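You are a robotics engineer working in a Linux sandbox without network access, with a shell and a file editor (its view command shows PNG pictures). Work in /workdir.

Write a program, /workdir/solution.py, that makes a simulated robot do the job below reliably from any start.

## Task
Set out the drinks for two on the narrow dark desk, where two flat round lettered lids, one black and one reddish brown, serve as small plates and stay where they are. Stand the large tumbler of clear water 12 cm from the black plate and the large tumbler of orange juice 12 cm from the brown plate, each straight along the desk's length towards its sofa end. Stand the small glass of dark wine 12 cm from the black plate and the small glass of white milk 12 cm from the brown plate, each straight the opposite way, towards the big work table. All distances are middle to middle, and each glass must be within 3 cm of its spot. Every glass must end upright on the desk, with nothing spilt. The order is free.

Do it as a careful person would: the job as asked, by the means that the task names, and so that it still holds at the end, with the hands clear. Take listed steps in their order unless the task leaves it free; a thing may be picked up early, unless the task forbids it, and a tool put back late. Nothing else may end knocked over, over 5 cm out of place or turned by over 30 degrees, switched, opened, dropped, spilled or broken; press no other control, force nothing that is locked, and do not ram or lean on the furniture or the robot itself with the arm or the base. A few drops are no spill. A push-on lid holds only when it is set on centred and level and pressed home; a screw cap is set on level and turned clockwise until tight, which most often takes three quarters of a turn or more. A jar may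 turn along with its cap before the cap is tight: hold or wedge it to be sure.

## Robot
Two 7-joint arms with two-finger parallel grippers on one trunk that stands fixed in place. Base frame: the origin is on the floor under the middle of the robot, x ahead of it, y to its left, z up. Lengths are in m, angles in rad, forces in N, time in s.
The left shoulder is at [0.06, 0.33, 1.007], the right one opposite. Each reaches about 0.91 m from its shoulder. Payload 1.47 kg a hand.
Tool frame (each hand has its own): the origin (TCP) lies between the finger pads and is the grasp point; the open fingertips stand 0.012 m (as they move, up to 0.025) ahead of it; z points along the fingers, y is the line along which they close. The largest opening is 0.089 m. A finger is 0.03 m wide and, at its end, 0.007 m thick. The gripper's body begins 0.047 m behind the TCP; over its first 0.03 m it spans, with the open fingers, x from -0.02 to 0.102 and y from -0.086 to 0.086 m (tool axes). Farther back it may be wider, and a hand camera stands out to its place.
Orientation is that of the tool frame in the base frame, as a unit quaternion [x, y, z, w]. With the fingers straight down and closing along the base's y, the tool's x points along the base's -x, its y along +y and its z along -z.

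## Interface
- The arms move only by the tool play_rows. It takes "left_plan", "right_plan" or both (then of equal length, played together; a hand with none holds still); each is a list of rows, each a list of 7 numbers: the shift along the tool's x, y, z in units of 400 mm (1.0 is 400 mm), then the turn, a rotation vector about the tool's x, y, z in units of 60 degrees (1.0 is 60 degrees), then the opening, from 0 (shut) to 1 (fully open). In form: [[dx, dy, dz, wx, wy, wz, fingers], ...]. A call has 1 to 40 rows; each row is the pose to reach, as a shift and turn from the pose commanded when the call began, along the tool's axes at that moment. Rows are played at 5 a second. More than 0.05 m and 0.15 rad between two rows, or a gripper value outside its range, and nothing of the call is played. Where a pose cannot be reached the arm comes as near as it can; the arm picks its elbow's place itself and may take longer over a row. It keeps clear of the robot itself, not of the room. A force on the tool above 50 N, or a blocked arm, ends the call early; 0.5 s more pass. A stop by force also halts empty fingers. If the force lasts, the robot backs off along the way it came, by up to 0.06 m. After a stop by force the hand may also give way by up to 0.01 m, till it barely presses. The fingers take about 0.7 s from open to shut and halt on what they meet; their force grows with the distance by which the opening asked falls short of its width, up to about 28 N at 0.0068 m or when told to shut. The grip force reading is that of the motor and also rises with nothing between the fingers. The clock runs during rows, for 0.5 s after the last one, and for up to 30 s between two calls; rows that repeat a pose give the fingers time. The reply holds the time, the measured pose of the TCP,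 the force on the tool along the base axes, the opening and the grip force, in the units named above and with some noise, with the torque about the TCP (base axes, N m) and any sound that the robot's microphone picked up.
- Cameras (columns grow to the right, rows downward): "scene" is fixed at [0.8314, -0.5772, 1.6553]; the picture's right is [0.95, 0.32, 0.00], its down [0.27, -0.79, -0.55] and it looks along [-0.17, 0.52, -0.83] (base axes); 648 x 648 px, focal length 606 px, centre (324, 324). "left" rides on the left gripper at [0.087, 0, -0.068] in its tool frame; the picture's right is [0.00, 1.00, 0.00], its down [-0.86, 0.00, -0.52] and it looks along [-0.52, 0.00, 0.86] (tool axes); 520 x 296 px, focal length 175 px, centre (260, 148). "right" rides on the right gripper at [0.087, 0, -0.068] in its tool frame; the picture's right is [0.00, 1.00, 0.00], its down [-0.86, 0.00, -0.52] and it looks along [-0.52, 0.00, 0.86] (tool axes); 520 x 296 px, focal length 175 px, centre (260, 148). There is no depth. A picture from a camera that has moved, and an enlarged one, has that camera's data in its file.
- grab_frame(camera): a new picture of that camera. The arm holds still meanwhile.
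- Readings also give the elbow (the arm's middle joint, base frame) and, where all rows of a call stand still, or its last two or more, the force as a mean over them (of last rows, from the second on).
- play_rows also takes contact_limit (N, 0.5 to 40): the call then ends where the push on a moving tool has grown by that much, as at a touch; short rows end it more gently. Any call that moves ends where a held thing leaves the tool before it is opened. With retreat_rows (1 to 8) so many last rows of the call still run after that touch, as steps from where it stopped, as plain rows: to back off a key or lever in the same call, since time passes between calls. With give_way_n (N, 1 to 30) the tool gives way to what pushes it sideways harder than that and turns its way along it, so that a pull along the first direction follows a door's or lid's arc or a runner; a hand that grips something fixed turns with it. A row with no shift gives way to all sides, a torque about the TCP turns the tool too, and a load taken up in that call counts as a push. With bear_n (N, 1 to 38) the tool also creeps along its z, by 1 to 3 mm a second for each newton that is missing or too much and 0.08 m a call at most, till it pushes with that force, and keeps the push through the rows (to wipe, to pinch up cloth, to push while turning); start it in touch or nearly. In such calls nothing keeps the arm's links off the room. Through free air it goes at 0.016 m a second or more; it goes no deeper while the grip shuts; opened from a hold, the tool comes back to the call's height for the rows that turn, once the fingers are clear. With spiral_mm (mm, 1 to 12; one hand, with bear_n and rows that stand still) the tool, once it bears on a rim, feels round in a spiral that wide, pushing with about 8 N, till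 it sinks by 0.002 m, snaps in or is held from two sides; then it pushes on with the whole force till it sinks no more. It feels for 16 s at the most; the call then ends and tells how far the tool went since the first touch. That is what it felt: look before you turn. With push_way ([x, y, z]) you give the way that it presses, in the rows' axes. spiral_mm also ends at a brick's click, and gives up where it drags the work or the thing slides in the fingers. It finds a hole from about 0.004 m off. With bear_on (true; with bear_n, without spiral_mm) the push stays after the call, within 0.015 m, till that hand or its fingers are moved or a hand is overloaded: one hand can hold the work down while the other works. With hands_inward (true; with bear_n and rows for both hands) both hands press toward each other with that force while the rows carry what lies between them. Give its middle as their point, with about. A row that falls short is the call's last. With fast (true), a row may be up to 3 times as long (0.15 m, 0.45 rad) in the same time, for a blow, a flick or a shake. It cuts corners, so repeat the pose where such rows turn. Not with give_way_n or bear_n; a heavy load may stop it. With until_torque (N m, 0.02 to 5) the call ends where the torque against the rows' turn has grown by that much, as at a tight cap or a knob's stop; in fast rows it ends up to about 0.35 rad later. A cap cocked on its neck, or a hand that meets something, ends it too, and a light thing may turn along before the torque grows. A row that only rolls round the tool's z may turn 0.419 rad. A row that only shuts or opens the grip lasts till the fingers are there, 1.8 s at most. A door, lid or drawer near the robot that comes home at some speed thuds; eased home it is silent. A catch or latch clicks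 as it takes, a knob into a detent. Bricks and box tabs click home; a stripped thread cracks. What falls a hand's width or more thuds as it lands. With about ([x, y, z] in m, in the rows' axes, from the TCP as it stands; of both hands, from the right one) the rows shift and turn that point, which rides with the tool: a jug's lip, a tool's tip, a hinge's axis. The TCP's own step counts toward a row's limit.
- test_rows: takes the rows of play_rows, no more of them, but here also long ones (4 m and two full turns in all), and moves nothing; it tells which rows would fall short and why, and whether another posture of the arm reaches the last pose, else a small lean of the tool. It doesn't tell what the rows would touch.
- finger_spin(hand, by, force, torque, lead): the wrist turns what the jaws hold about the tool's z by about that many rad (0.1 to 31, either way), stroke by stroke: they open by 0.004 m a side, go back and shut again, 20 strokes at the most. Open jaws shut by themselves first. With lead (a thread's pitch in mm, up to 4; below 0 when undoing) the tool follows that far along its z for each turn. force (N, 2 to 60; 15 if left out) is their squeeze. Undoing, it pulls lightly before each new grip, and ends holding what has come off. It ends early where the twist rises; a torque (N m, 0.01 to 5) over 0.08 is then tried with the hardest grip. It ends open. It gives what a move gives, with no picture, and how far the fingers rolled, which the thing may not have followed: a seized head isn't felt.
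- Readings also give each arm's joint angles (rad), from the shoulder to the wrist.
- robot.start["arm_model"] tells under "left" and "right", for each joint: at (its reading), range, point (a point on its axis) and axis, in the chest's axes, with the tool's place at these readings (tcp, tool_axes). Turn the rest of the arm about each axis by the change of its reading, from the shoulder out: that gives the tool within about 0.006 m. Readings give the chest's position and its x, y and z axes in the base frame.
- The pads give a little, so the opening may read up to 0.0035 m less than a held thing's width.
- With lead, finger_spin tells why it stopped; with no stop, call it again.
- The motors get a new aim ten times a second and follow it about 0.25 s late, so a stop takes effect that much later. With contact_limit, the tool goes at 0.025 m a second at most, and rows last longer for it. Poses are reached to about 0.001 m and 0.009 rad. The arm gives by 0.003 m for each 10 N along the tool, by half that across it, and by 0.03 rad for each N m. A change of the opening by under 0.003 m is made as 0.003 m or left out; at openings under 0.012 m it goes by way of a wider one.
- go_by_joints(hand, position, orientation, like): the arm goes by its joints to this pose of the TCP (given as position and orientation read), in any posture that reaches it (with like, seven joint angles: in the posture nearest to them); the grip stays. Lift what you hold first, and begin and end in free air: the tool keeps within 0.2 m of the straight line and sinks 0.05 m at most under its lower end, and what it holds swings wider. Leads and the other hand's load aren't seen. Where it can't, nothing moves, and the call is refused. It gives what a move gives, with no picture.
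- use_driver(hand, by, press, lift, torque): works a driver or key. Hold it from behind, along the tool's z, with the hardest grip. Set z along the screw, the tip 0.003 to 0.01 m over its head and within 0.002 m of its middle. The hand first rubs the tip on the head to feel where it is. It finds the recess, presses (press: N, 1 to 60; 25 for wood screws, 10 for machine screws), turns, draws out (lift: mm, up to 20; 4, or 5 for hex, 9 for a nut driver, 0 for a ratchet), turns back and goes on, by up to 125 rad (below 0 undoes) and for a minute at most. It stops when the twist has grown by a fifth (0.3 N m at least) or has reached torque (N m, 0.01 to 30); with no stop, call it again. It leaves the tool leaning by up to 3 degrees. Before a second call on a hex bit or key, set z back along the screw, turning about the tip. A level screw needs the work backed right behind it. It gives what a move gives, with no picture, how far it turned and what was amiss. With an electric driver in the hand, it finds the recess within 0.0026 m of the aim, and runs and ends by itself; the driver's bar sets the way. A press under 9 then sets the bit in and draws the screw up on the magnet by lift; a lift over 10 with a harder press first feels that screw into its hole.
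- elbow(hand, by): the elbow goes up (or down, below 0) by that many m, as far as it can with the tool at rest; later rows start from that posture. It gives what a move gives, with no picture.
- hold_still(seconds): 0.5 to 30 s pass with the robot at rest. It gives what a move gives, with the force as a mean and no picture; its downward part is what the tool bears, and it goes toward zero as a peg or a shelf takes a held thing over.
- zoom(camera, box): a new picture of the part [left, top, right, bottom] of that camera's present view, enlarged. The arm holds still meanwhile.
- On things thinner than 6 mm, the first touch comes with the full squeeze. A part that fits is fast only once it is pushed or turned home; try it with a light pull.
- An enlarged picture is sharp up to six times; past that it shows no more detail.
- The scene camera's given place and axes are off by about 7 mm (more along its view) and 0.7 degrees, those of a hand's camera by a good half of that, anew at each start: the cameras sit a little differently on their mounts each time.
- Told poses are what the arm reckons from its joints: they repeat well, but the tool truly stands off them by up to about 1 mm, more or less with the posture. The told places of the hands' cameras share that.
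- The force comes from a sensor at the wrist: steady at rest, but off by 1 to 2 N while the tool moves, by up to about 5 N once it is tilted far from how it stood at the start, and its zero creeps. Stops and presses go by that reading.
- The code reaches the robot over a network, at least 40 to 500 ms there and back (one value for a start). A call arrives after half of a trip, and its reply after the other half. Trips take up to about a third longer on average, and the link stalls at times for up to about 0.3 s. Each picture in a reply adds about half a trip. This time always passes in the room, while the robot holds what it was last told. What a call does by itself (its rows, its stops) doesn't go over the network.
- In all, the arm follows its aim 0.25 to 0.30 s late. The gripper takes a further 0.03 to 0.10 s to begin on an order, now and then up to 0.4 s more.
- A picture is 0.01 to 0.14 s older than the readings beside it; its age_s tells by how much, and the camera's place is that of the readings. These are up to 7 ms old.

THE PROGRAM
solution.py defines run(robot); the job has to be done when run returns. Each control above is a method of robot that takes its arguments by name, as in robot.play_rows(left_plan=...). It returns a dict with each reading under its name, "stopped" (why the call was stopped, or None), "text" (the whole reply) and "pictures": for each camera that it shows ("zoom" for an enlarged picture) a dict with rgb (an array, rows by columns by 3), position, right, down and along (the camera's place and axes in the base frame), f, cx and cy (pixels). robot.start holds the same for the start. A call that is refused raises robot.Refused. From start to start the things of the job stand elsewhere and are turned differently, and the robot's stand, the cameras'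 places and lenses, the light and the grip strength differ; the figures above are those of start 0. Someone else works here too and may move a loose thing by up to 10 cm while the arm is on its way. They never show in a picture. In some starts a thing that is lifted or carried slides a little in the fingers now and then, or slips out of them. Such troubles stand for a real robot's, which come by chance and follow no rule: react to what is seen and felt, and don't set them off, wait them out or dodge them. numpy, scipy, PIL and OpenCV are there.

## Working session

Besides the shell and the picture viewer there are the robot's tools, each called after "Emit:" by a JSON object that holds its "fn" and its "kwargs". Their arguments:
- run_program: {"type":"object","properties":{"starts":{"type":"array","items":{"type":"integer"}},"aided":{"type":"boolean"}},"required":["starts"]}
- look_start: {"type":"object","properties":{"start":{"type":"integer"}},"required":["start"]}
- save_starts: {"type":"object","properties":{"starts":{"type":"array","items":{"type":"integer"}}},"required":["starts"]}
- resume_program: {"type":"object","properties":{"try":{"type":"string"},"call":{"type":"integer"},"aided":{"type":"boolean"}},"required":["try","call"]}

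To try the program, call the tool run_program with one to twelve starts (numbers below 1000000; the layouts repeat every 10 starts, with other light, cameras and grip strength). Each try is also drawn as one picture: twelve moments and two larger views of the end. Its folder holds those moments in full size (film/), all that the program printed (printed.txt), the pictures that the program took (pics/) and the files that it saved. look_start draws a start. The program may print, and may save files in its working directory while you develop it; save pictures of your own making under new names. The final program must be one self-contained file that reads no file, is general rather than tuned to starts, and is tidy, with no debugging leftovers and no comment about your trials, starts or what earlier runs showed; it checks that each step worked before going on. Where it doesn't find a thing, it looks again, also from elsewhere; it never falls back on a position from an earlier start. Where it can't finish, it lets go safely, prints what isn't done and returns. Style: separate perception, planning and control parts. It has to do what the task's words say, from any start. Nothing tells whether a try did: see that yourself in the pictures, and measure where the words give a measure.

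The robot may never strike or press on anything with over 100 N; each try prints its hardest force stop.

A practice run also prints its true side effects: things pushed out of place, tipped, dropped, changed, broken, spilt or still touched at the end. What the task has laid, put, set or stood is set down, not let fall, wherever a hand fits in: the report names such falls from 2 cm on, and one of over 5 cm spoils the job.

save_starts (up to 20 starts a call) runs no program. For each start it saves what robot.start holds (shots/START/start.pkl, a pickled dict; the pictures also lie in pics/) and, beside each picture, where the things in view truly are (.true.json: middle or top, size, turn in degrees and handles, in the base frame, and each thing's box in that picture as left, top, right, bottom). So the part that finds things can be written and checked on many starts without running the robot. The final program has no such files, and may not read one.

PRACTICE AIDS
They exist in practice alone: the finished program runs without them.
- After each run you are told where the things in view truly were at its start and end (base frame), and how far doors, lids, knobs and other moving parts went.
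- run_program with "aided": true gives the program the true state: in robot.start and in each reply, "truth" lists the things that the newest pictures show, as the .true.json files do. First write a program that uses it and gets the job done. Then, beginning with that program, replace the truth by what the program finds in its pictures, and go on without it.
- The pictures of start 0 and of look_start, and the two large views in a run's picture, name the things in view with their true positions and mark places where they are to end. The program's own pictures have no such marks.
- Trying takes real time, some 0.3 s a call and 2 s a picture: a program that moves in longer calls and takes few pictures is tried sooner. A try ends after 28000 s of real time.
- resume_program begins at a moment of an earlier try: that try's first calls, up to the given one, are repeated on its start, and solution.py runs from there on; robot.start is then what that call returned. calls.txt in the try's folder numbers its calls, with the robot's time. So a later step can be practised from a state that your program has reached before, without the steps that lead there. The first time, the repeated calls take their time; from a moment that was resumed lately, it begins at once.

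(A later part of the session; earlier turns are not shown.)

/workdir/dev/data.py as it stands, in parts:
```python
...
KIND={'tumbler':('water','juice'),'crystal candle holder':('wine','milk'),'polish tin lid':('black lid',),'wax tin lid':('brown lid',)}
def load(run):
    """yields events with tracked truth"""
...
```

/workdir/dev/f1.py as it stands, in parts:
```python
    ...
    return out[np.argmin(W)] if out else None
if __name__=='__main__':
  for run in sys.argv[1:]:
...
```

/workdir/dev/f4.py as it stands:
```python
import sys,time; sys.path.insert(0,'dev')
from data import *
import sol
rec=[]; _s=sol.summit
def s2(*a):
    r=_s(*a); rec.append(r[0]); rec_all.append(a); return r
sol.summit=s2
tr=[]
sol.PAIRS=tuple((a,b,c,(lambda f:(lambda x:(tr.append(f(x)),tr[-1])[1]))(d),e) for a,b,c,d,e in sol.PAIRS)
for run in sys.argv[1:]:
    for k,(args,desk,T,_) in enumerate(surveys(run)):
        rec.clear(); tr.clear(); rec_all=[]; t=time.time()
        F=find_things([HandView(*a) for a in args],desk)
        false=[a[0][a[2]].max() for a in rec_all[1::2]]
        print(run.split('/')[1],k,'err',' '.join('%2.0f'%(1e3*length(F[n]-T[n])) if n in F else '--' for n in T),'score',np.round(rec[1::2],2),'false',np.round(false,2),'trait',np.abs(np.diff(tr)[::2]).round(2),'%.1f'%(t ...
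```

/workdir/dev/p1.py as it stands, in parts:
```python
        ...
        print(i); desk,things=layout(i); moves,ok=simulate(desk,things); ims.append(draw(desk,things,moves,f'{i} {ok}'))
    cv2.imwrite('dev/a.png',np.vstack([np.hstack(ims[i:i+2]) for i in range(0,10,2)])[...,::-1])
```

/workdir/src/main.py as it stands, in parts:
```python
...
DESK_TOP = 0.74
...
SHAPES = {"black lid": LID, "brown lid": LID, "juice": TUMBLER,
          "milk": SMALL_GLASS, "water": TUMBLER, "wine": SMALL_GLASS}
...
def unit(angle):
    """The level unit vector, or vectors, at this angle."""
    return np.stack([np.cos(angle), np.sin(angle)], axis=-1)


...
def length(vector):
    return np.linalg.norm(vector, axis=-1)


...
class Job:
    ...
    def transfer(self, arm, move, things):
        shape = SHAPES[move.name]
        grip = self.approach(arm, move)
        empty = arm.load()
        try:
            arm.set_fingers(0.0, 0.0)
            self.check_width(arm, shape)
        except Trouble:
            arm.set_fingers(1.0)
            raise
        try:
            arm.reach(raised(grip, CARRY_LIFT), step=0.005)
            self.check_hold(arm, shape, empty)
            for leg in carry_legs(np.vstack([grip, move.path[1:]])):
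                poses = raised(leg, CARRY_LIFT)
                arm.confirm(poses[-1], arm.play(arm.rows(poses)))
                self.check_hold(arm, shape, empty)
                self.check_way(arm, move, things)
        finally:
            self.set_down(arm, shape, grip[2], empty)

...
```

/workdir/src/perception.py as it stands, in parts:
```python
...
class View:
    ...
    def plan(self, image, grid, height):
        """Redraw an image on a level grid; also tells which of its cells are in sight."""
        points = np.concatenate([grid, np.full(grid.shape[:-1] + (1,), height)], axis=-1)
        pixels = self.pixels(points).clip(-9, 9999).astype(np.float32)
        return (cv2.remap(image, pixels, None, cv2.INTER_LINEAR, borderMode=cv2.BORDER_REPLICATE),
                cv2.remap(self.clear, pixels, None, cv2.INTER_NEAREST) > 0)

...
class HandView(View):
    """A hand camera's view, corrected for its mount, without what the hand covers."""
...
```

Emit:
{"fn": "run_program", "kwargs": {"starts": [20,21,22,23,24,25,26,27,28,29], "aided": true}}

```text
start 20: the program ran to its end; ended at 459 s after 243 calls; force stops 0; side effects: none; picture: runs/009_start20/film.png
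truly, at the start (base frame, m): tumbler middle [0.637, 0.023, 0.786], turned 69.0 degrees; narrow desk top top [0.73, 0.0, 0.74], turned 180.0 degrees; tumbler middle [0.621, -0.171, 0.786], turned -59.0 degrees; crystal candle holder middle [0.608, 0.278, 0.769], turned -82.0 degrees; crystal candle holder middle [0.821, 0.034, 0.769], turned -177.0 degrees
truly, at the end (base frame, m): tumbler middle [0.82, 0.167, 0.786], turned 87.0 degrees; narrow desk top top [0.73, 0.0, 0.74], turned 180.0 degrees; tumbler middle [0.84, -0.42, 0.786], turned -84.0 degrees; crystal candle holder middle [0.82, 0.406, 0.769], turned -72.0 degrees; crystal candle holder middle [0.839, -0.18, 0.769], turned 166.0 degrees
truly, parts that move: desk drawer slides from 0 (shut) to 300 (open) mm: 0 at the start, 0 to 0 on the way, 0 at the end; speaker power key slides from 0 (shut) to 2 (open) mm: -0 at the start, -0 to -0 on the way, -0 at the end; speaker play key slides from 0 (shut) to 2 (open) mm: -0 at the start, -0 to -0 on the way, -0 at the end; speaker volume down key slides from 0 (shut) to 2 (open) mm: -0 at the start, -0 to -0 on the way, -0 at the end
Looking again after trouble with the wine: the hand does not bear its weight
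All four drinks stand on their spots.

start 21: the program ran to its end; ended at 308 s after 196 calls; force stops 0; side effects: none; picture: runs/009_start21/film.png
truly, at the start (base frame, m): tumbler middle [0.634, 0.118, 0.786], turned 135.0 degrees; narrow desk top top [0.73, 0.05, 0.74], turned 180.0 degrees; tumbler middle [0.662, -0.364, 0.786], turned 28.0 degrees; crystal candle holder middle [0.856, 0.326, 0.769], turned -169.0 degrees; crystal candle holder middle [0.642, -0.035, 0.769], turned -99.0 degrees; desk drawer middle [0.676, -0.101, 0.673], slid to 0.0 (shut 0.0, open 0.3); polish tin lid middle [0.674, 0.251, 0.744], turned 180.0 degrees
truly, at the end (base frame, m): tumbler middle [0.679, 0.128, 0.786], turned 138.0 degrees; narrow desk top top [0.73, 0.05, 0.74], turned 180.0 degrees; tumbler middle [0.864, -0.182, 0.786], turned 42.0 degrees; crystal candle holder middle [0.677, 0.369, 0.769], turned -169.0 degrees; crystal candle holder middle [0.853, 0.055, 0.769], turned -60.0 degrees
truly, parts that move: desk drawer slides from 0 (shut) to 300 (open) mm: 0 at the start, 0 to 0 on the way, 0 at the end; speaker play key slides from 0 (shut) to 2 (open) mm: -0 at the start, -0 to -0 on the way, -0 at the end; speaker power key slides from 0 (shut) to 2 (open) mm: -0 at the start, -0 to -0 on the way, -0 at the end; speaker volume up key slides from 0 (shut) to 2 (open) mm: -0 at the start, -0 to -0 on the way, -0 at the end; speaker volume down key slides from 0 (shut) to 2 (open) mm: -0 at the start, -0 to -0 on the way, -0 at the end
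Looking again after trouble with the water: the hand does not bear its weight
All four drinks stand on their spots.

start 22: the program ran to its end; ended at 351 s after 211 calls; force stops 0; side effects: none; picture: runs/009_start22/film.png
truly, at the start (base frame, m): tumbler middle [0.435, 0.68, 0.786], turned -45.0 degrees; narrow desk top top [0.516, 0.516, 0.74], turned -135.0 degrees; tumbler middle [0.66, 0.238, 0.786], turned -92.0 degrees; crystal candle holder middle [0.305, 0.647, 0.769], turned -163.0 degrees; crystal candle holder middle [0.513, 0.425, 0.769], turned -25.0 degrees; polish tin lid middle [0.611, 0.662, 0.744], turned -135.0 degrees
truly, at the end (base frame, m): tumbler middle [0.696, 0.575, 0.786], turned -67.0 degrees; narrow desk top top [0.516, 0.516, 0.74], turned -135.0 degrees; tumbler middle [0.85, 0.291, 0.786], turned -86.0 degrees; crystal candle holder middle [0.528, 0.747, 0.769], turned 138.0 degrees; crystal candle holder middle [0.68, 0.46, 0.769], turned -25.0 degrees
truly, parts that move: desk drawer slides from 0 (shut) to 300 (open) mm: 0 at the start, 0 to 0 on the way, 0 at the end
All four drinks stand on their spots.

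start 23: the program ran to its end; ended at 446 s after 235 calls; force stops 0; side effects: none; picture: runs/009_start23/film.png
truly, at the start (base frame, m): tumbler middle [0.807, -0.086, 0.786], turned 12.0 degrees; narrow desk top top [0.78, 0.0, 0.74], turned 180.0 degrees; tumbler middle [0.76, -0.355, 0.786], turned -64.0 degrees; crystal candle holder middle [0.673, 0.236, 0.769], turned -164.0 degrees; crystal candle holder middle [0.841, -0.194, 0.769], turned 172.0 degrees; wax tin lid middle [0.679, -0.236, 0.744], turned 180.0 degrees; desk drawer middle [0.726, -0.151, 0.673], slid to 0.0 (shut 0.0, open 0.3); polish tin lid middle [0.793, 0.217, 0.744], turned 180.0 degrees
truly, at the end (base frame, m): tumbler middle [0.793, 0.096, 0.786], turned 24.0 degrees; narrow desk top top [0.78, 0.0, 0.74], turned 180.0 degrees; tumbler middle [0.677, -0.356, 0.786], turned -64.0 degrees; crystal candle holder middle [0.795, 0.337, 0.769], turned -153.0 degrees; crystal candle holder middle [0.677, -0.118, 0.769], turned -178.0 degrees
truly, parts that move: desk drawer slides from 0 (shut) to 300 (open) mm: 0 at the start, 0 to 0 on the way, 0 at the end; speaker power key slides from 0 (shut) to 2 (open) mm: -0 at the start, -0 to -0 on the way, -0 at the end; speaker play key slides from 0 (shut) to 2 (open) mm: -0 at the start, -0 to -0 on the way, -0 at the end; speaker volume down key slides from 0 (shut) to 2 (open) mm: -0 at the start, -0 to -0 on the way, -0 at the end
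Looking again after trouble with the wine: the hand does not bear its weight
All four drinks stand on their spots.

start 24: the program ran to its end; ended at 431 s after 220 calls; force stops 0; side effects: none; picture: runs/009_start24/film.png
truly, at the start (base frame, m): tumbler middle [0.708, -0.137, 0.786], turned -24.0 degrees; narrow desk top top [0.73, 0.0, 0.74], turned 180.0 degrees; tumbler middle [0.625, -0.387, 0.786], turned 21.0 degrees; crystal candle holder middle [0.612, 0.159, 0.769], turned 42.0 degrees; crystal candle holder middle [0.76, -0.017, 0.769], turned -3.0 degrees
truly, at the end (base frame, m): tumbler middle [0.907, 0.132, 0.786], turned -1.0 degrees; narrow desk top top [0.73, 0.0, 0.74], turned 180.0 degrees; tumbler middle [0.832, -0.352, 0.786], turned 25.0 degrees; crystal candle holder middle [0.908, 0.371, 0.769], turned 56.0 degrees; crystal candle holder middle [0.83, -0.112, 0.769], turned -11.0 degrees
truly, parts that move: desk drawer slides from 0 (shut) to 300 (open) mm: 0 at the start, 0 to 0 on the way, 0 at the end; speaker power key slides from 0 (shut) to 2 (open) mm: -0 at the start, -0 to -0 on the way, -0 at the end; speaker play key slides from 0 (shut) to 2 (open) mm: -0 at the start, -0 to -0 on the way, -0 at the end; speaker volume down key slides from 0 (shut) to 2 (open) mm: -0 at the start, -0 to -0 on the way, -0 at the end
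All four drinks stand on their spots.

start 25: the program ran to its end; ended at 389 s after 249 calls; force stops 0; side effects: none; picture: runs/009_start25/film.png
truly, at the start (base frame, m): tumbler middle [0.564, 0.032, 0.786], turned -19.0 degrees; narrow desk top top [0.73, 0.05, 0.74], turned 180.0 degrees; tumbler middle [0.645, -0.199, 0.786], turned -111.0 degrees; crystal candle holder middle [0.618, 0.276, 0.769], turned 137.0 degrees; crystal candle holder middle [0.579, -0.314, 0.769], turned 66.0 degrees; desk drawer middle [0.676, -0.101, 0.673], slid to 0.0 (shut 0.0, open 0.3); wax tin lid middle [0.753, -0.035, 0.744], turned 180.0 degrees
truly, at the end (base frame, m): tumbler middle [0.775, 0.219, 0.786], turned 2.0 degrees; narrow desk top top [0.73, 0.05, 0.74], turned 180.0 degrees; tumbler middle [0.755, -0.156, 0.786], turned -112.0 degrees; crystal candle holder middle [0.779, 0.459, 0.769], turned 156.0 degrees; crystal candle holder middle [0.754, 0.084, 0.769], turned 96.0 degrees
truly, parts that move: desk drawer slides from 0 (shut) to 300 (open) mm: 0 at the start, 0 to 0 on the way, 0 at the end; speaker play key slides from 0 (shut) to 2 (open) mm: -0 at the start, -0 to -0 on the way, -0 at the end; speaker power key slides from 0 (shut) to 2 (open) mm: -0 at the start, -0 to -0 on the way, -0 at the end; speaker volume down key slides from 0 (shut) to 2 (open) mm: -0 at the start, -0 to -0 on the way, -0 at the end; speaker volume up key slides from 0 (shut) to 2 (open) mm: -0 at the start, -0 to -0 on the way, -0 at the end
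Looking again after trouble with the juice: the hand does not bear its weight
All four drinks stand on their spots.

start 26: the program ran to its end; ended at 395 s after 190 calls; force stops 0; side effects: none; picture: runs/009_start26/film.png
truly, at the start (base frame, m): tumbler middle [0.713, -0.139, 0.786], turned 16.0 degrees; narrow desk top top [0.73, -0.05, 0.74], turned -180.0 degrees; tumbler middle [0.612, -0.42, 0.786], turned 171.0 degrees; crystal candle holder middle [0.574, 0.147, 0.769], turned 91.0 degrees; crystal candle holder middle [0.709, -0.246, 0.769], turned -165.0 degrees; polish tin lid middle [0.716, 0.023, 0.744], turned -180.0 degrees
truly, at the end (base frame, m): tumbler middle [0.715, -0.095, 0.786], turned 18.0 degrees; narrow desk top top [0.73, -0.05, 0.74], turned -180.0 degrees; tumbler middle [0.764, -0.464, 0.786], turned 170.0 degrees; crystal candle holder middle [0.719, 0.143, 0.769], turned 95.0 degrees; crystal candle holder middle [0.761, -0.226, 0.769], turned -153.0 degrees
truly, parts that move: desk drawer slides from 0 (shut) to 300 (open) mm: 0 at the start, 0 to 0 on the way, 0 at the end; speaker power key slides from 0 (shut) to 2 (open) mm: -0 at the start, -0 to -0 on the way, -0 at the end; speaker play key slides from 0 (shut) to 2 (open) mm: -0 at the start, -0 to -0 on the way, -0 at the end
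All four drinks stand on their spots.

start 27: the program ran to its end; ended at 358 s after 207 calls; force stops 0; side effects: none; picture: runs/009_start27/film.png
truly, at the start (base frame, m): tumbler middle [0.814, 0.195, 0.786], turned 29.0 degrees; narrow desk top top [0.73, 0.05, 0.74], turned 180.0 degrees; tumbler middle [0.636, -0.101, 0.786], turned 12.0 degrees; crystal candle holder middle [0.619, 0.35, 0.769], turned 104.0 degrees; crystal candle holder middle [0.558, 0.079, 0.769], turned 74.0 degrees; desk drawer middle [0.676, -0.101, 0.673], slid to 0.0 (shut 0.0, open 0.3); wax tin lid middle [0.772, -0.224, 0.744], turned 180.0 degrees
truly, at the end (base frame, m): tumbler middle [0.835, 0.228, 0.786], turned 32.0 degrees; narrow desk top top [0.73, 0.05, 0.74], turned 180.0 degrees; tumbler middle [0.772, -0.345, 0.786], turned -11.0 degrees; crystal candle holder middle [0.836, 0.469, 0.769], turned 112.0 degrees; crystal candle holder middle [0.771, -0.106, 0.769], turned 53.0 degrees
truly, parts that move: desk drawer slides from 0 (shut) to 300 (open) mm: 0 at the start, 0 to 0 on the way, 0 at the end; speaker power key slides from 0 (shut) to 2 (open) mm: -0 at the start, -0 to -0 on the way, -0 at the end; speaker play key slides from 0 (shut) to 2 (open) mm: -0 at the start, -0 to -0 on the way, -0 at the end; speaker volume down key slides from 0 (shut) to 2 (open) mm: -0 at the start, -0 to -0 on the way, -0 at the end; speaker volume up key slides from 0 (shut) to 2 (open) mm: -0 at the start, -0 to -0 on the way, -0 at the end
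All four drinks stand on their spots.

start 28: the program ran to its end; ended at 303 s after 203 calls; force stops 0; side effects: none; picture: runs/009_start28/film.png
truly, at the start (base frame, m): tumbler middle [0.731, -0.093, 0.786], turned -47.0 degrees; narrow desk top top [0.73, -0.05, 0.74], turned 180.0 degrees; tumbler middle [0.638, -0.432, 0.786], turned 70.0 degrees; crystal candle holder middle [0.618, 0.19, 0.769], turned -35.0 degrees; crystal candle holder middle [0.644, -0.25, 0.769], turned -135.0 degrees
truly, at the end (base frame, m): tumbler middle [0.878, 0.128, 0.786], turned -28.0 degrees; narrow desk top top [0.73, -0.05, 0.74], turned 180.0 degrees; tumbler middle [0.739, -0.415, 0.786], turned 73.0 degrees; crystal candle holder middle [0.878, 0.369, 0.769], turned -18.0 degrees; crystal candle holder middle [0.738, -0.176, 0.769], turned -130.0 degrees
truly, parts that move: desk drawer slides from 0 (shut) to 300 (open) mm: 0 at the start, 0 to 0 on the way, 0 at the end; speaker power key slides from 0 (shut) to 2 (open) mm: -0 at the start, -0 to -0 on the way, -0 at the end; speaker play key slides from 0 (shut) to 2 (open) mm: -0 at the start, -0 to -0 on the way, -0 at the end
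All four drinks stand on their spots.

start 29: the program ran to its end; ended at 351 s after 201 calls; force stops 0; side effects: none; picture: runs/009_start29/film.png
truly, at the start (base frame, m): tumbler middle [0.614, 0.178, 0.786], turned 178.0 degrees; narrow desk top top [0.73, 0.05, 0.74], turned 180.0 degrees; tumbler middle [0.638, -0.215, 0.786], turned 7.0 degrees; crystal candle holder middle [0.712, 0.368, 0.769], turned -47.0 degrees; crystal candle holder middle [0.553, -0.045, 0.769], turned -145.0 degrees
truly, at the end (base frame, m): tumbler middle [0.87, 0.082, 0.786], turned 176.0 degrees; narrow desk top top [0.73, 0.05, 0.74], turned 180.0 degrees; tumbler middle [0.781, -0.221, 0.786], turned 5.0 degrees; crystal candle holder middle [0.87, 0.322, 0.769], turned -51.0 degrees; crystal candle holder middle [0.784, 0.02, 0.769], turned -150.0 degrees
truly, parts that move: desk drawer slides from 0 (shut) to 300 (open) mm: 0 at the start, 0 to 0 on the way, 0 at the end; speaker power key slides from 0 (shut) to 2 (open) mm: -0 at the start, -0 to -0 on the way, -0 at the end; speaker play key slides from 0 (shut) to 2 (open) mm: -0 at the start, -0 to -0 on the way, -0 at the end; speaker volume down key slides from 0 (shut) to 2 (open) mm: -0 at the start, -0 to -0 on the way, -0 at the end; speaker volume up key slides from 0 (shut) to 2 (open) mm: -0 at the start, -0 to -0 on the way, -0 at the end
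All four drinks stand on their spots.
```

```bash
cd /workdir && cat > dev/ana.py <<'EOF'
import sys; sys.path.insert(0,'dev')
from data import *
np.set_printoptions(precision=1,suppress=True,linewidth=200)
for run in sys.argv[1:]:
    L=load(run); print('==',run); held=None; prev=L[0]['T']; line=''; empty=None; closed=False
    for i,e in enumerate(L):
        if e['kind']=='move':
            if line: print(line)
            if not e['move']: continue
            held=e['move'][1]; side=e['move'][2]; line='%4d %-5s %s %2.0f:'%(i,held,side[0],np.degrees(e['move'][3])); closed=False
        if e['kind']=='locate': line+=' loc %s'%('None' if e['result'] is None else '%.1f'%(1e3*length(e['result']-e['T'][held][:2])))
        if e['kind']=='call':
            r=e['reply']
            if held and side+'_width' in r:
                w=r[side+'_width']; z=r[side+'_position'][2]
                if e['name']=='hold_still':
                    f=r[side+'_mean force'][2]
                    if not closed: empty=f; z0=z
                    else: line+=' W%.1f'%(empty-f)
                if e['name']=='play_rows' and side+'_plan' in e['kw']:
                    c=e['kw'][side+'_plan'][-1][6]<.5
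                    if c and not closed: line+=' close %.1f'%(w*1e3)
                    if closed and not c: line+=' open@%.1f'%((z-z0)*1e3)
                    closed=c
                if r['stopped']: line+=' STOP(%s)'%('touch' if 'as much as was asked' in r['stopped'] else r['stopped'])
            if closed and e['name']=='grab_frame':
                line+=' [h%.0f t%s]'%(1e3*(e['T'][held][2]-DESK_TOP-SHAPES[held].height/2),max([o.get('tilt',0) for o in r.get('truth',[]) if o['name'] in KIND] or ['?']))
            for n in prev:
                d=length(e['T'][n]-prev[n])
                if d>.002 and n!=held: line+=' !!%s moved %.0f at %d'%(n,d*1e3,i)
            prev=e['T']
    print(line)
EOF
python dev/ana.py runs/009_start2?
```

```text
== runs/009_start20
  39 water l 25: loc 1.1 loc 2.2 close 78.5 W3.9 W3.8 [h5 t0] W3.6 [h4 t0] W3.8 [h5 t0] W3.6 [h4 t0] W3.6 STOP(touch) W2.0 STOP(touch) W1.8 open@12.7
 106 wine  l 15: loc 2.9 loc 4.2 close 60.8 W2.0 W-2.3 W-2.4 open@18.1
 155 wine  l 25: loc 1.9 loc 3.6 close 60.8 W1.9 W2.0 [h18 t0] W1.9 [h17 t0] W1.8 [h15 t1] W1.8 STOP(touch) W-0.0 open@3.0
 216 juice r 25: loc 0.5 loc 0.5 close 77.2 W3.9 W3.7 [h15 t2] W3.7 [h15 t2] W3.8 [h15 t1] W3.6 [h15 t2] W3.9 [h15 t2] W3.9 STOP(touch) W2.0 STOP(touch) W1.6 open@3.8
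 287 milk  r 45: loc 2.9 loc 7.2 close 61.2 W1.7 W1.8 [h16 t6] W1.8 [h15 t6] W1.8 [h16 t5] W1.8 STOP(touch) W-0.4 open@4.5
== runs/009_start21
  39 water l 15: loc 1.2 loc 1.3 close 76.8 W3.9 W-2.0 W-2.4 open@19.8
  88 wine  l 25: loc 3.1 loc 4.0 close 61.9 W1.7 W1.9 [h19 t0] W1.6 [h19 t2] W1.8 [h18 t2] W1.8 STOP(touch) W0.1 open@2.2
 149 juice r 35: loc 0.9 loc 4.1 close 78.9 W3.8 W4.0 [h17 t1] W3.8 [h17 t0] W3.8 [h17 t0] W3.8 [h17 t0] W3.8 STOP(touch) W1.8 open@0.2
 214 milk  l 55: loc 2.0 loc 1.8 close 60.9 W1.7 W1.7 [h18 t0] W1.8 [h16 t4] W1.6 [h17 t5] W1.8 [h17 t5] W1.7 [h17 t5] W1.7 STOP(touch) W0.1 open@5.1
== runs/009_start22
  39 juice l 25: loc 1.4 loc 2.1 close 78.8 W4.2 W4.0 [h19 t0] W4.1 [h19 t0] W4.2 [h19 t1] W4.1 STOP(touch) W1.8 open@0.0
 100 milk  l 15: loc 2.5 loc 2.9 close 62.0 W1.9 W1.8 [h18 t1] W1.8 [h17 t0] W1.9 [h18 t1] W1.9 STOP(touch) W0.2 open@0.3
 161 water l 55: loc 1.1 loc 2.4 close 79.2 W3.8 W3.7 [h18 t0] W3.7 [h17 t0] W3.8 [h18 t0] W3.7 [h18 t1] W3.8 [h18 t0] W3.8 STOP(touch) W2.5 STOP(touch) W2.6 STOP(touch) open@0.2
 233 wine  l 45: loc 1.8 loc 1.6 close 61.6 W1.9 W1.8 [h17 t0] W1.9 [h17 t1] W2.0 [h17 t0] W2.0 [h17 t0] W2.1 [h16 t1] W2.1 STOP(touch) W0.1 open@0.2
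== runs/009_start23
  39 water l 45: loc 0.4 loc 0.3 close 79.0 W3.9 W3.7 [h17 t0] W3.6 [h17 t0] W3.6 [h17 t0] W3.6 STOP(touch) W2.2 STOP(touch) W2.4 STOP(touch) open@0.6
 103 milk  r 25: loc 3.7 loc 2.8 close 61.7 W1.6 W2.0 [h18 t1] W2.0 [h17 t0] W1.5 [h18 t0] W1.4 STOP(touch) W1.7 STOP(touch) W1.5 STOP(touch) open@-0.1
 167 wine  l 15: loc 3.7 loc 3.8 close 60.5 W1.8 W-0.0 W-0.0 open@18.1
 216 wine  l 25: loc 2.9 loc 4.3 close 60.8 W1.8 W1.7 [h19 t0] W1.7 [h17 t1] W1.7 STOP(touch) W1.0 STOP(touch) W0.2 open@-0.2
 275 juice r 15: loc 1.8 loc 1.0 close 78.1 W4.3 W4.1 [h19 t0] W4.0 [h18 t1] W4.0 STOP(touch) W2.4 STOP(touch) W2.3 STOP(touch) open@-1.3
== runs/009_start24
  39 water l 55: loc 1.7 loc 1.1 close 79.2 W3.9 W3.9 [h19 t0] W4.1 [h19 t0] W4.2 [h19 t0] W4.4 [h19 t0] W4.4 [h19 t0] W4.7 [h18 t1] W4.6 [h19 t0] W4.6 STOP(touch) W3.1 STOP(touch) W3.0 STOP(touch) open@0.0
 119 wine  l 55: loc 2.8 loc 2.1 close 61.1 W1.9 W2.1 [h18 t1] W2.2 [h19 t0] W2.5 [h18 t0] W2.8 [h17 t1] W2.8 [h18 t1] W2.8 STOP(touch) W1.3 STOP(touch) W0.9 STOP(touch) open@1.4
 191 juice r 15: loc 1.5 loc 1.6 close 76.8 W3.9 W4.0 [h17 t0] W3.8 [h17 t0] W3.6 [h17 t0] W3.6 STOP(touch) W1.9 STOP(touch) W2.5 STOP(touch) open@0.5
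 255 milk  r 25: loc 3.2 loc 2.1 close 61.6 W1.7 W2.0 [h17 t0] W1.9 [h18 t0] W1.8 STOP(touch) W-0.3 open@0.4
== runs/009_start25
  39 water l 15: loc 1.6 loc 2.9 close 78.4 W3.9 W3.6 [h18 t0] W3.8 [h17 t0] W3.7 [h17 t0] W3.8 [h17 t0] W3.8 STOP(touch) W2.0 STOP(touch) W2.0 STOP(touch) open@-0.2
 107 juice r 15: loc 1.8 loc 5.3 close 77.7 W-2.3 W-2.4 open@18.4
 154 wine  l 15: loc 2.1 loc 4.4 close 62.2 W2.0 W1.7 [h18 t0] W2.0 [h18 t0] W1.5 [h17 t0] W1.9 [h17 t0] W1.9 STOP(touch) W-0.3 open@1.1
 219 juice r 25: loc 2.3 loc 0.8 close 78.1 W4.1 W4.1 [h17 t0] W4.0 [h17 t0] W4.0 STOP(touch) W2.2 STOP(touch) W2.5 STOP(touch) open@-0.5
 279 milk  r 35: loc 2.0 loc 2.8 close 62.2 W2.0 W1.9 [h17 t0] W1.6 [h17 t0] W1.8 [h18 t0] W1.7 [h17 t0] W1.8 [h18 t0] W1.9 [h18 t0] W1.9 [h18 t0] W1.9 STOP(touch) W-0.2 open@0.3
== runs/009_start26
  39 water l 25: loc 0.9 loc 0.9 close 79.2 W3.8 W3.9 [h19 t1] W3.9 STOP(touch) W2.1 STOP(touch) W2.2 STOP(touch) open@0.1
  95 wine  l 15: loc 1.0 loc 3.5 close 61.6 W1.7 W1.9 [h18 t0] W1.8 [h18 t0] W1.8 STOP(touch) W0.1 open@0.1
 152 juice r 15: loc 1.7 loc 0.4 close 76.8 W4.0 W4.0 [h19 t0] W4.0 [h18 t0] W3.8 [h19 t0] W3.9 STOP(touch) W2.0 STOP(touch) W2.2 STOP(touch) open@-0.6
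 216 milk  r 25: loc 3.5 loc 1.6 close 61.6 W2.1 W1.9 [h18 t0] W2.1 [h19 t0] W2.1 STOP(touch) W0.4 open@0.0
== runs/009_start27
  39 water l 25: loc 0.6 loc 0.9 close 79.3 W3.8 W3.8 [h17 t0] W3.8 STOP(touch) W1.9 STOP(touch) W1.9 STOP(touch) open@0.8
  95 wine  l 25: loc 1.1 loc 4.2 close 60.7 W1.8 W1.7 [h19 t0] W1.8 [h18 t0] W1.9 [h19 t0] W1.6 [h18 t1] W1.6 STOP(touch) W-0.1 open@0.8
 160 juice r 15: loc 1.4 loc 1.3 close 78.5 W4.2 W4.3 [h17 t0] W4.1 [h17 t0] W4.2 [h17 t0] W4.1 [h17 t0] W4.2 [h17 t0] W4.2 STOP(touch) W1.7 open@-0.6
 229 milk  r 15: loc 2.5 loc 1.5 close 62.0 W1.7 W2.0 [h18 t0] W1.5 [h18 t0] W2.0 [h17 t0] W1.6 [h18 t1] W1.6 STOP(touch) W1.8 STOP(touch) W0.1 open@0.3
== runs/009_start28
  39 water l 45: loc 1.1 loc 4.9 close 79.2 W4.1 W4.1 [h17 t0] W4.1 [h17 t0] W3.9 [h17 t0] W4.0 [h17 t0] W4.0 STOP(touch) W1.9 STOP(touch) W1.6 open@0.3
 106 wine  l 35: loc 1.2 loc 2.5 close 61.9 W2.0 W1.5 [h18 t0] W1.7 [h18 t1] W1.8 [h18 t1] W1.9 [h18 t0] W1.8 [h19 t1] W1.8 STOP(touch) W-0.4 open@0.2
 175 juice r 15: loc 0.6 loc 1.4 close 77.2 W3.9 W3.9 [h19 t0] W3.8 [h18 t0] W3.8 STOP(touch) W2.0 STOP(touch) W1.7 open@0.0
 234 milk  r 15: loc 1.9 loc 2.8 close 61.9 W2.1 W1.9 [h17 t0] W1.8 [h18 t0] W1.8 STOP(touch) W0.1 open@-0.2
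== runs/009_start29
  39 water l 45: loc 0.4 loc 2.9 close 79.2 W3.9 W3.9 [h18 t0] W4.1 [h17 t0] W3.8 [h18 t0] W3.9 [h17 t0] W4.0 STOP(touch) W2.0 STOP(touch) W1.9 open@0.7
 106 wine  l 35: loc 1.2 loc 2.4 close 61.2 W1.8 W1.7 [h17 t0] W1.6 [h17 t0] W1.7 [h17 t0] W1.7 STOP(touch) W0.0 open@0.0
 167 juice r 15: loc 0.9 loc 0.7 close 77.5 W4.3 W4.1 [h17 t0] W3.9 [h18 t1] W3.9 STOP(touch) W1.6 open@0.4
 224 milk  r 25: loc 4.0 loc 2.3 close 61.2 W1.9 W1.9 [h18 t0] W1.7 [h18 t0] W1.9 [h17 t0] W1.8 [h18 t0] W1.8 STOP(touch) W-0.1 open@0.1
```

```bash
cd /workdir && (python dev/f4.py runs/009_start2[0-4] > /tmp/a.txt & python dev/f4.py runs/009_start2[5-9] > /tmp/b.txt; wait; cat /tmp/a.txt /tmp/b.txt)
```

```text
009_start20 0 err  2  3  1  5  2  2 score [0.68 0.45 0.38] false [0.39 0.21 0.15] trait [0.48 0.8  1.4 ] 3.4
009_start20 1 err  1  3  3  5  2  3 score [0.68 0.46 0.37] false [0.38 0.2  0.16] trait [0.49 0.75 1.3 ] 3.6
009_start20 2 err  1  3  1  5  2  3 score [0.68 0.44 0.41] false [0.37 0.22 0.16] trait [0.49 0.76 1.55] 4.7
009_start20 3 err  1  3  4  5  2  3 score [0.68 0.45 0.4 ] false [0.36 0.2  0.15] trait [0.49 0.76 1.8 ] 5.4
009_start20 4 err  1  4  4  5  2  3 score [0.68 0.45 0.42] false [0.37 0.2  0.15] trait [0.48 0.79 1.79] 5.1
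009_start20 5 err  1  3  4  4  2  4 score [0.68 0.44 0.4 ] false [0.37 0.27 0.15] trait [0.48 0.79 1.73] 3.7
009_start21 0 err  1  1  3  3  1  3 score [0.63 0.44 0.36] false [0.29 0.19 0.14] trait [0.53 0.89 1.82] 3.6
009_start21 1 err  1  1  4  4  2  3 score [0.65 0.41 0.37] false [0.29 0.19 0.15] trait [0.53 0.88 1.75] 3.7
009_start21 2 err  1  1  2  4  2  3 score [0.63 0.42 0.4 ] false [0.28 0.19 0.13] trait [0.52 0.88 1.88] 3.6
009_start21 3 err  1  3  2  4  1  3 score [0.62 0.42 0.41] false [0.29 0.2  0.13] trait [0.53 0.83 1.88] 3.6
009_start21 4 err  2  3  2  5  2  3 score [0.58 0.38 0.33] false [0.28 0.21 0.15] trait [0.51 0.84 1.89] 3.6
009_start22 0 err  1  0  3  2  1  1 score [0.72 0.5  0.47] false [0.35 0.32 0.17] trait [0.46 0.74 1.44] 3.6
009_start22 1 err  1  1  2  2  1  1 score [0.73 0.5  0.46] false [0.34 0.32 0.15] trait [0.49 0.8  1.51] 3.7
009_start22 2 err  1  1  3  3  1  1 score [0.72 0.5  0.46] false [0.39 0.29 0.15] trait [0.47 0.8  1.4 ] 3.9
009_start22 3 err  2  1  2  3  1  1 score [0.72 0.46 0.46] false [0.38 0.28 0.15] trait [0.47 0.78 1.39] 4.4
009_start22 4 err  0  1  2  2  0  2 score [0.72 0.45 0.45] false [0.37 0.29 0.15] trait [0.47 0.78 1.73] 4.0
009_start23 0 err  2  2  3  4  1  1 score [0.68 0.42 0.42] false [0.36 0.27 0.17] trait [0.27 0.82 1.61] 3.5
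009_start23 1 err  1  2  3  4  1  2 score [0.67 0.42 0.43] false [0.38 0.29 0.17] trait [0.26 0.8  1.62] 3.6
009_start23 2 err  1  2  3  3  1  2 score [0.67 0.42 0.43] false [0.36 0.28 0.17] trait [0.26 0.8  1.7 ] 3.8
009_start23 3 err  1  2  2  3  1  2 score [0.67 0.42 0.4 ] false [0.36 0.28 0.17] trait [0.26 0.8  1.46] 4.0
009_start23 4 err  1  2  2  1  1  1 score [0.68 0.43 0.48] false [0.36 0.28 0.15] trait [0.25 0.8  1.92] 3.8
009_start23 5 err  1  3  2  3  1  1 score [0.66 0.42 0.46] false [0.36 0.29 0.15] trait [0.25 0.81 1.84] 3.8
009_start24 0 err  0  2  2  3  4  1 score [0.69 0.44 0.36] false [0.36 0.24 0.22] trait [0.47 0.64 1.24] 3.6
009_start24 1 err  3  1  2  4  4  1 score [0.7  0.4  0.38] false [0.36 0.23 0.2 ] trait [0.46 0.77 1.38] 3.6
009_start24 2 err  3  2  5  3  4  1 score [0.7  0.39 0.37] false [0.37 0.23 0.2 ] trait [0.47 0.77 1.7 ] 3.4
009_start24 3 err  3  1  4  4  3  0 score [0.71 0.38 0.36] false [0.36 0.22 0.17] trait [0.46 0.76 1.68] 3.8
009_start24 4 err  3  1  5  3  3  0 score [0.71 0.39 0.37] false [0.36 0.24 0.18] trait [0.46 0.76 1.66] 4.5
009_start25 0 err  1  3  1  3  2  3 score [0.72 0.46 0.44] false [0.38 0.32 0.17] trait [0.44 0.85 1.31] 3.5
009_start25 1 err  2  3  1  3  2  3 score [0.72 0.46 0.41] false [0.4  0.29 0.16] trait [0.43 0.83 1.36] 4.6
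009_start25 2 err  2  3  1  2  2  3 score [0.73 0.46 0.42] false [0.42 0.29 0.16] trait [0.44 0.83 1.35] 4.1
009_start25 3 err  3  3  5  3  2  3 score [0.73 0.44 0.43] false [0.4  0.3  0.16] trait [0.43 0.83 1.77] 4.8
009_start25 4 err  3  5  5  3  2  3 score [0.71 0.45 0.43] false [0.41 0.3  0.17] trait [0.43 0.82 1.86] 3.9
009_start25 5 err  2  4  5  4  4  3 score [0.7  0.45 0.45] false [0.38 0.26 0.16] trait [0.41 0.82 1.85] 4.0
009_start26 0 err  2  2  1  5  1  3 score [0.71 0.46 0.4 ] false [0.35 0.3  0.17] trait [0.51 0.7  1.39] 3.6
009_start26 1 err  3  2  0  5  2  3 score [0.7  0.45 0.43] false [0.37 0.31 0.18] trait [0.49 0.55 1.4 ] 3.5
009_start26 2 err  3  3  2  4  2  3 score [0.71 0.46 0.44] false [0.36 0.33 0.16] trait [0.49 0.55 1.65] 3.6
009_start26 3 err  3  3  3  4  3  3 score [0.71 0.46 0.44] false [0.34 0.32 0.19] trait [0.49 0.84 1.69] 3.4
009_start26 4 err  3  3  3  4  2  3 score [0.71 0.45 0.43] false [0.36 0.31 0.19] trait [0.48 0.84 1.65] 3.6
009_start27 0 err  3  2  1  2  3  3 score [0.72 0.45 0.5 ] false [0.35 0.25 0.17] trait [0.37 0.64 1.96] 3.6
009_start27 1 err  3  2  1  2  4  2 score [0.71 0.41 0.49] false [0.35 0.25 0.18] trait [0.38 0.64 1.97] 3.7
009_start27 2 err  3  2  5  2  3  2 score [0.71 0.42 0.43] false [0.36 0.25 0.17] trait [0.38 0.63 1.83] 3.7
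009_start27 3 err  3  3  5  2  3  2 score [0.71 0.42 0.43] false [0.37 0.25 0.16] trait [0.38 0.76 1.85] 3.7
009_start27 4 err  3  3  5  4  3  2 score [0.71 0.43 0.44] false [0.42 0.29 0.17] trait [0.38 0.77 1.74] 3.7
009_start28 0 err  2  2  2  2  1  3 score [0.72 0.42 0.38] false [0.36 0.35 0.17] trait [0.35 0.69 1.89] 3.7
009_start28 1 err  1  2  3  2  0  4 score [0.7  0.38 0.36] false [0.36 0.34 0.19] trait [0.36 0.67 1.72] 3.5
009_start28 2 err  1  2  2  2  1  3 score [0.71 0.39 0.37] false [0.37 0.34 0.18] trait [0.37 0.67 1.72] 3.5
009_start28 3 err  1  2  2  2  0  3 score [0.7  0.39 0.36] false [0.38 0.34 0.2 ] trait [0.34 0.79 1.72] 3.6
009_start28 4 err  1  2  2  0  1  3 score [0.71 0.38 0.35] false [0.4  0.22 0.2 ] trait [0.34 0.79 1.78] 3.6
009_start29 0 err  0  3  1  1  1  1 score [0.73 0.44 0.47] false [0.34 0.21 0.17] trait [0.46 0.82 1.97] 3.6
009_start29 1 err  1  3  1  1  1  1 score [0.73 0.4  0.5 ] false [0.35 0.21 0.16] trait [0.47 0.78 1.93] 3.6
009_start29 2 err  1  3  2  2  1  1 score [0.73 0.4  0.39] false [0.34 0.2  0.17] trait [0.47 0.77 1.93] 3.6
009_start29 3 err  1  3  3  1  1  2 score [0.71 0.41 0.41] false [0.36 0.21 0.17] trait [0.46 0.8  1.86] 3.6
009_start29 4 err  1  3  2  2  1  1 score [0.71 0.41 0.38] false [0.39 0.24 0.18] trait [0.46 0.81 1.76] 3.4
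```

```bash
cd /workdir && cat > dev/c1.py <<'EOF'
import sys; sys.path.insert(0,'dev')
from data import *
def closeups(runs):
    out=[]
    for run in runs:
        L=load(run)
        for i,e in enumerate(L):
            if e['kind']=='move' and e['move']: held=e['move'][1]; tilt=e['move'][3]
            if e['kind']=='view' and ('sight' in e['by'] or 'approach' in e['by']):
                out.append(dict(run=run[-2:],name=held,tilt=np.degrees(tilt),args=e['args'],true=e['T'][held][:2],low=e['args'][1][2]<.85))
    return out
if __name__=='__main__':
    C=closeups(sorted(glob.glob('runs/00[89]_start*'))); pickle.dump(C,open('dev/close.pkl','wb')); print(len(C))
    tiles=[]
    sel=[c for c in C if c['run'] in('20','25')][:20]
    for c in sel:
        v=HandView(*c['args']); sh=SHAPES[c['name']]; s=np.arange(-150,150)*.0004; h=unit(np.arctan2(*v.tool_turn[1::-1,0]))
        g=c['true']-s[:,None,None]*h+s[None,:,None]*np.array([h[1],-h[0]])
        im,seen=v.plan(v.rgb,g,DESK_TOP+sh.height); im=(255*(im/255.)**.6).astype('u1'); im[~seen]=im[~seen]//2+np.array([0,0,60],'u1')
        for a in np.arange(0,6.28,.3): cv2.circle(im,tuple(np.rint(150+unit(a)*sh.radius/.0004).astype(int).tolist()),1,(0,255,0),-1)
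        cv2.putText(im,'%s %d'%(c['name'],c['tilt']+.5),(3,15),0,.5,(255,255,0)); tiles.append(im)
    Image.fromarray(np.vstack([np.hstack(tiles[i:i+4]) for i in range(0,20,4)])).save('dev/a.png')
EOF
python dev/c1.py
```

```text
102
```

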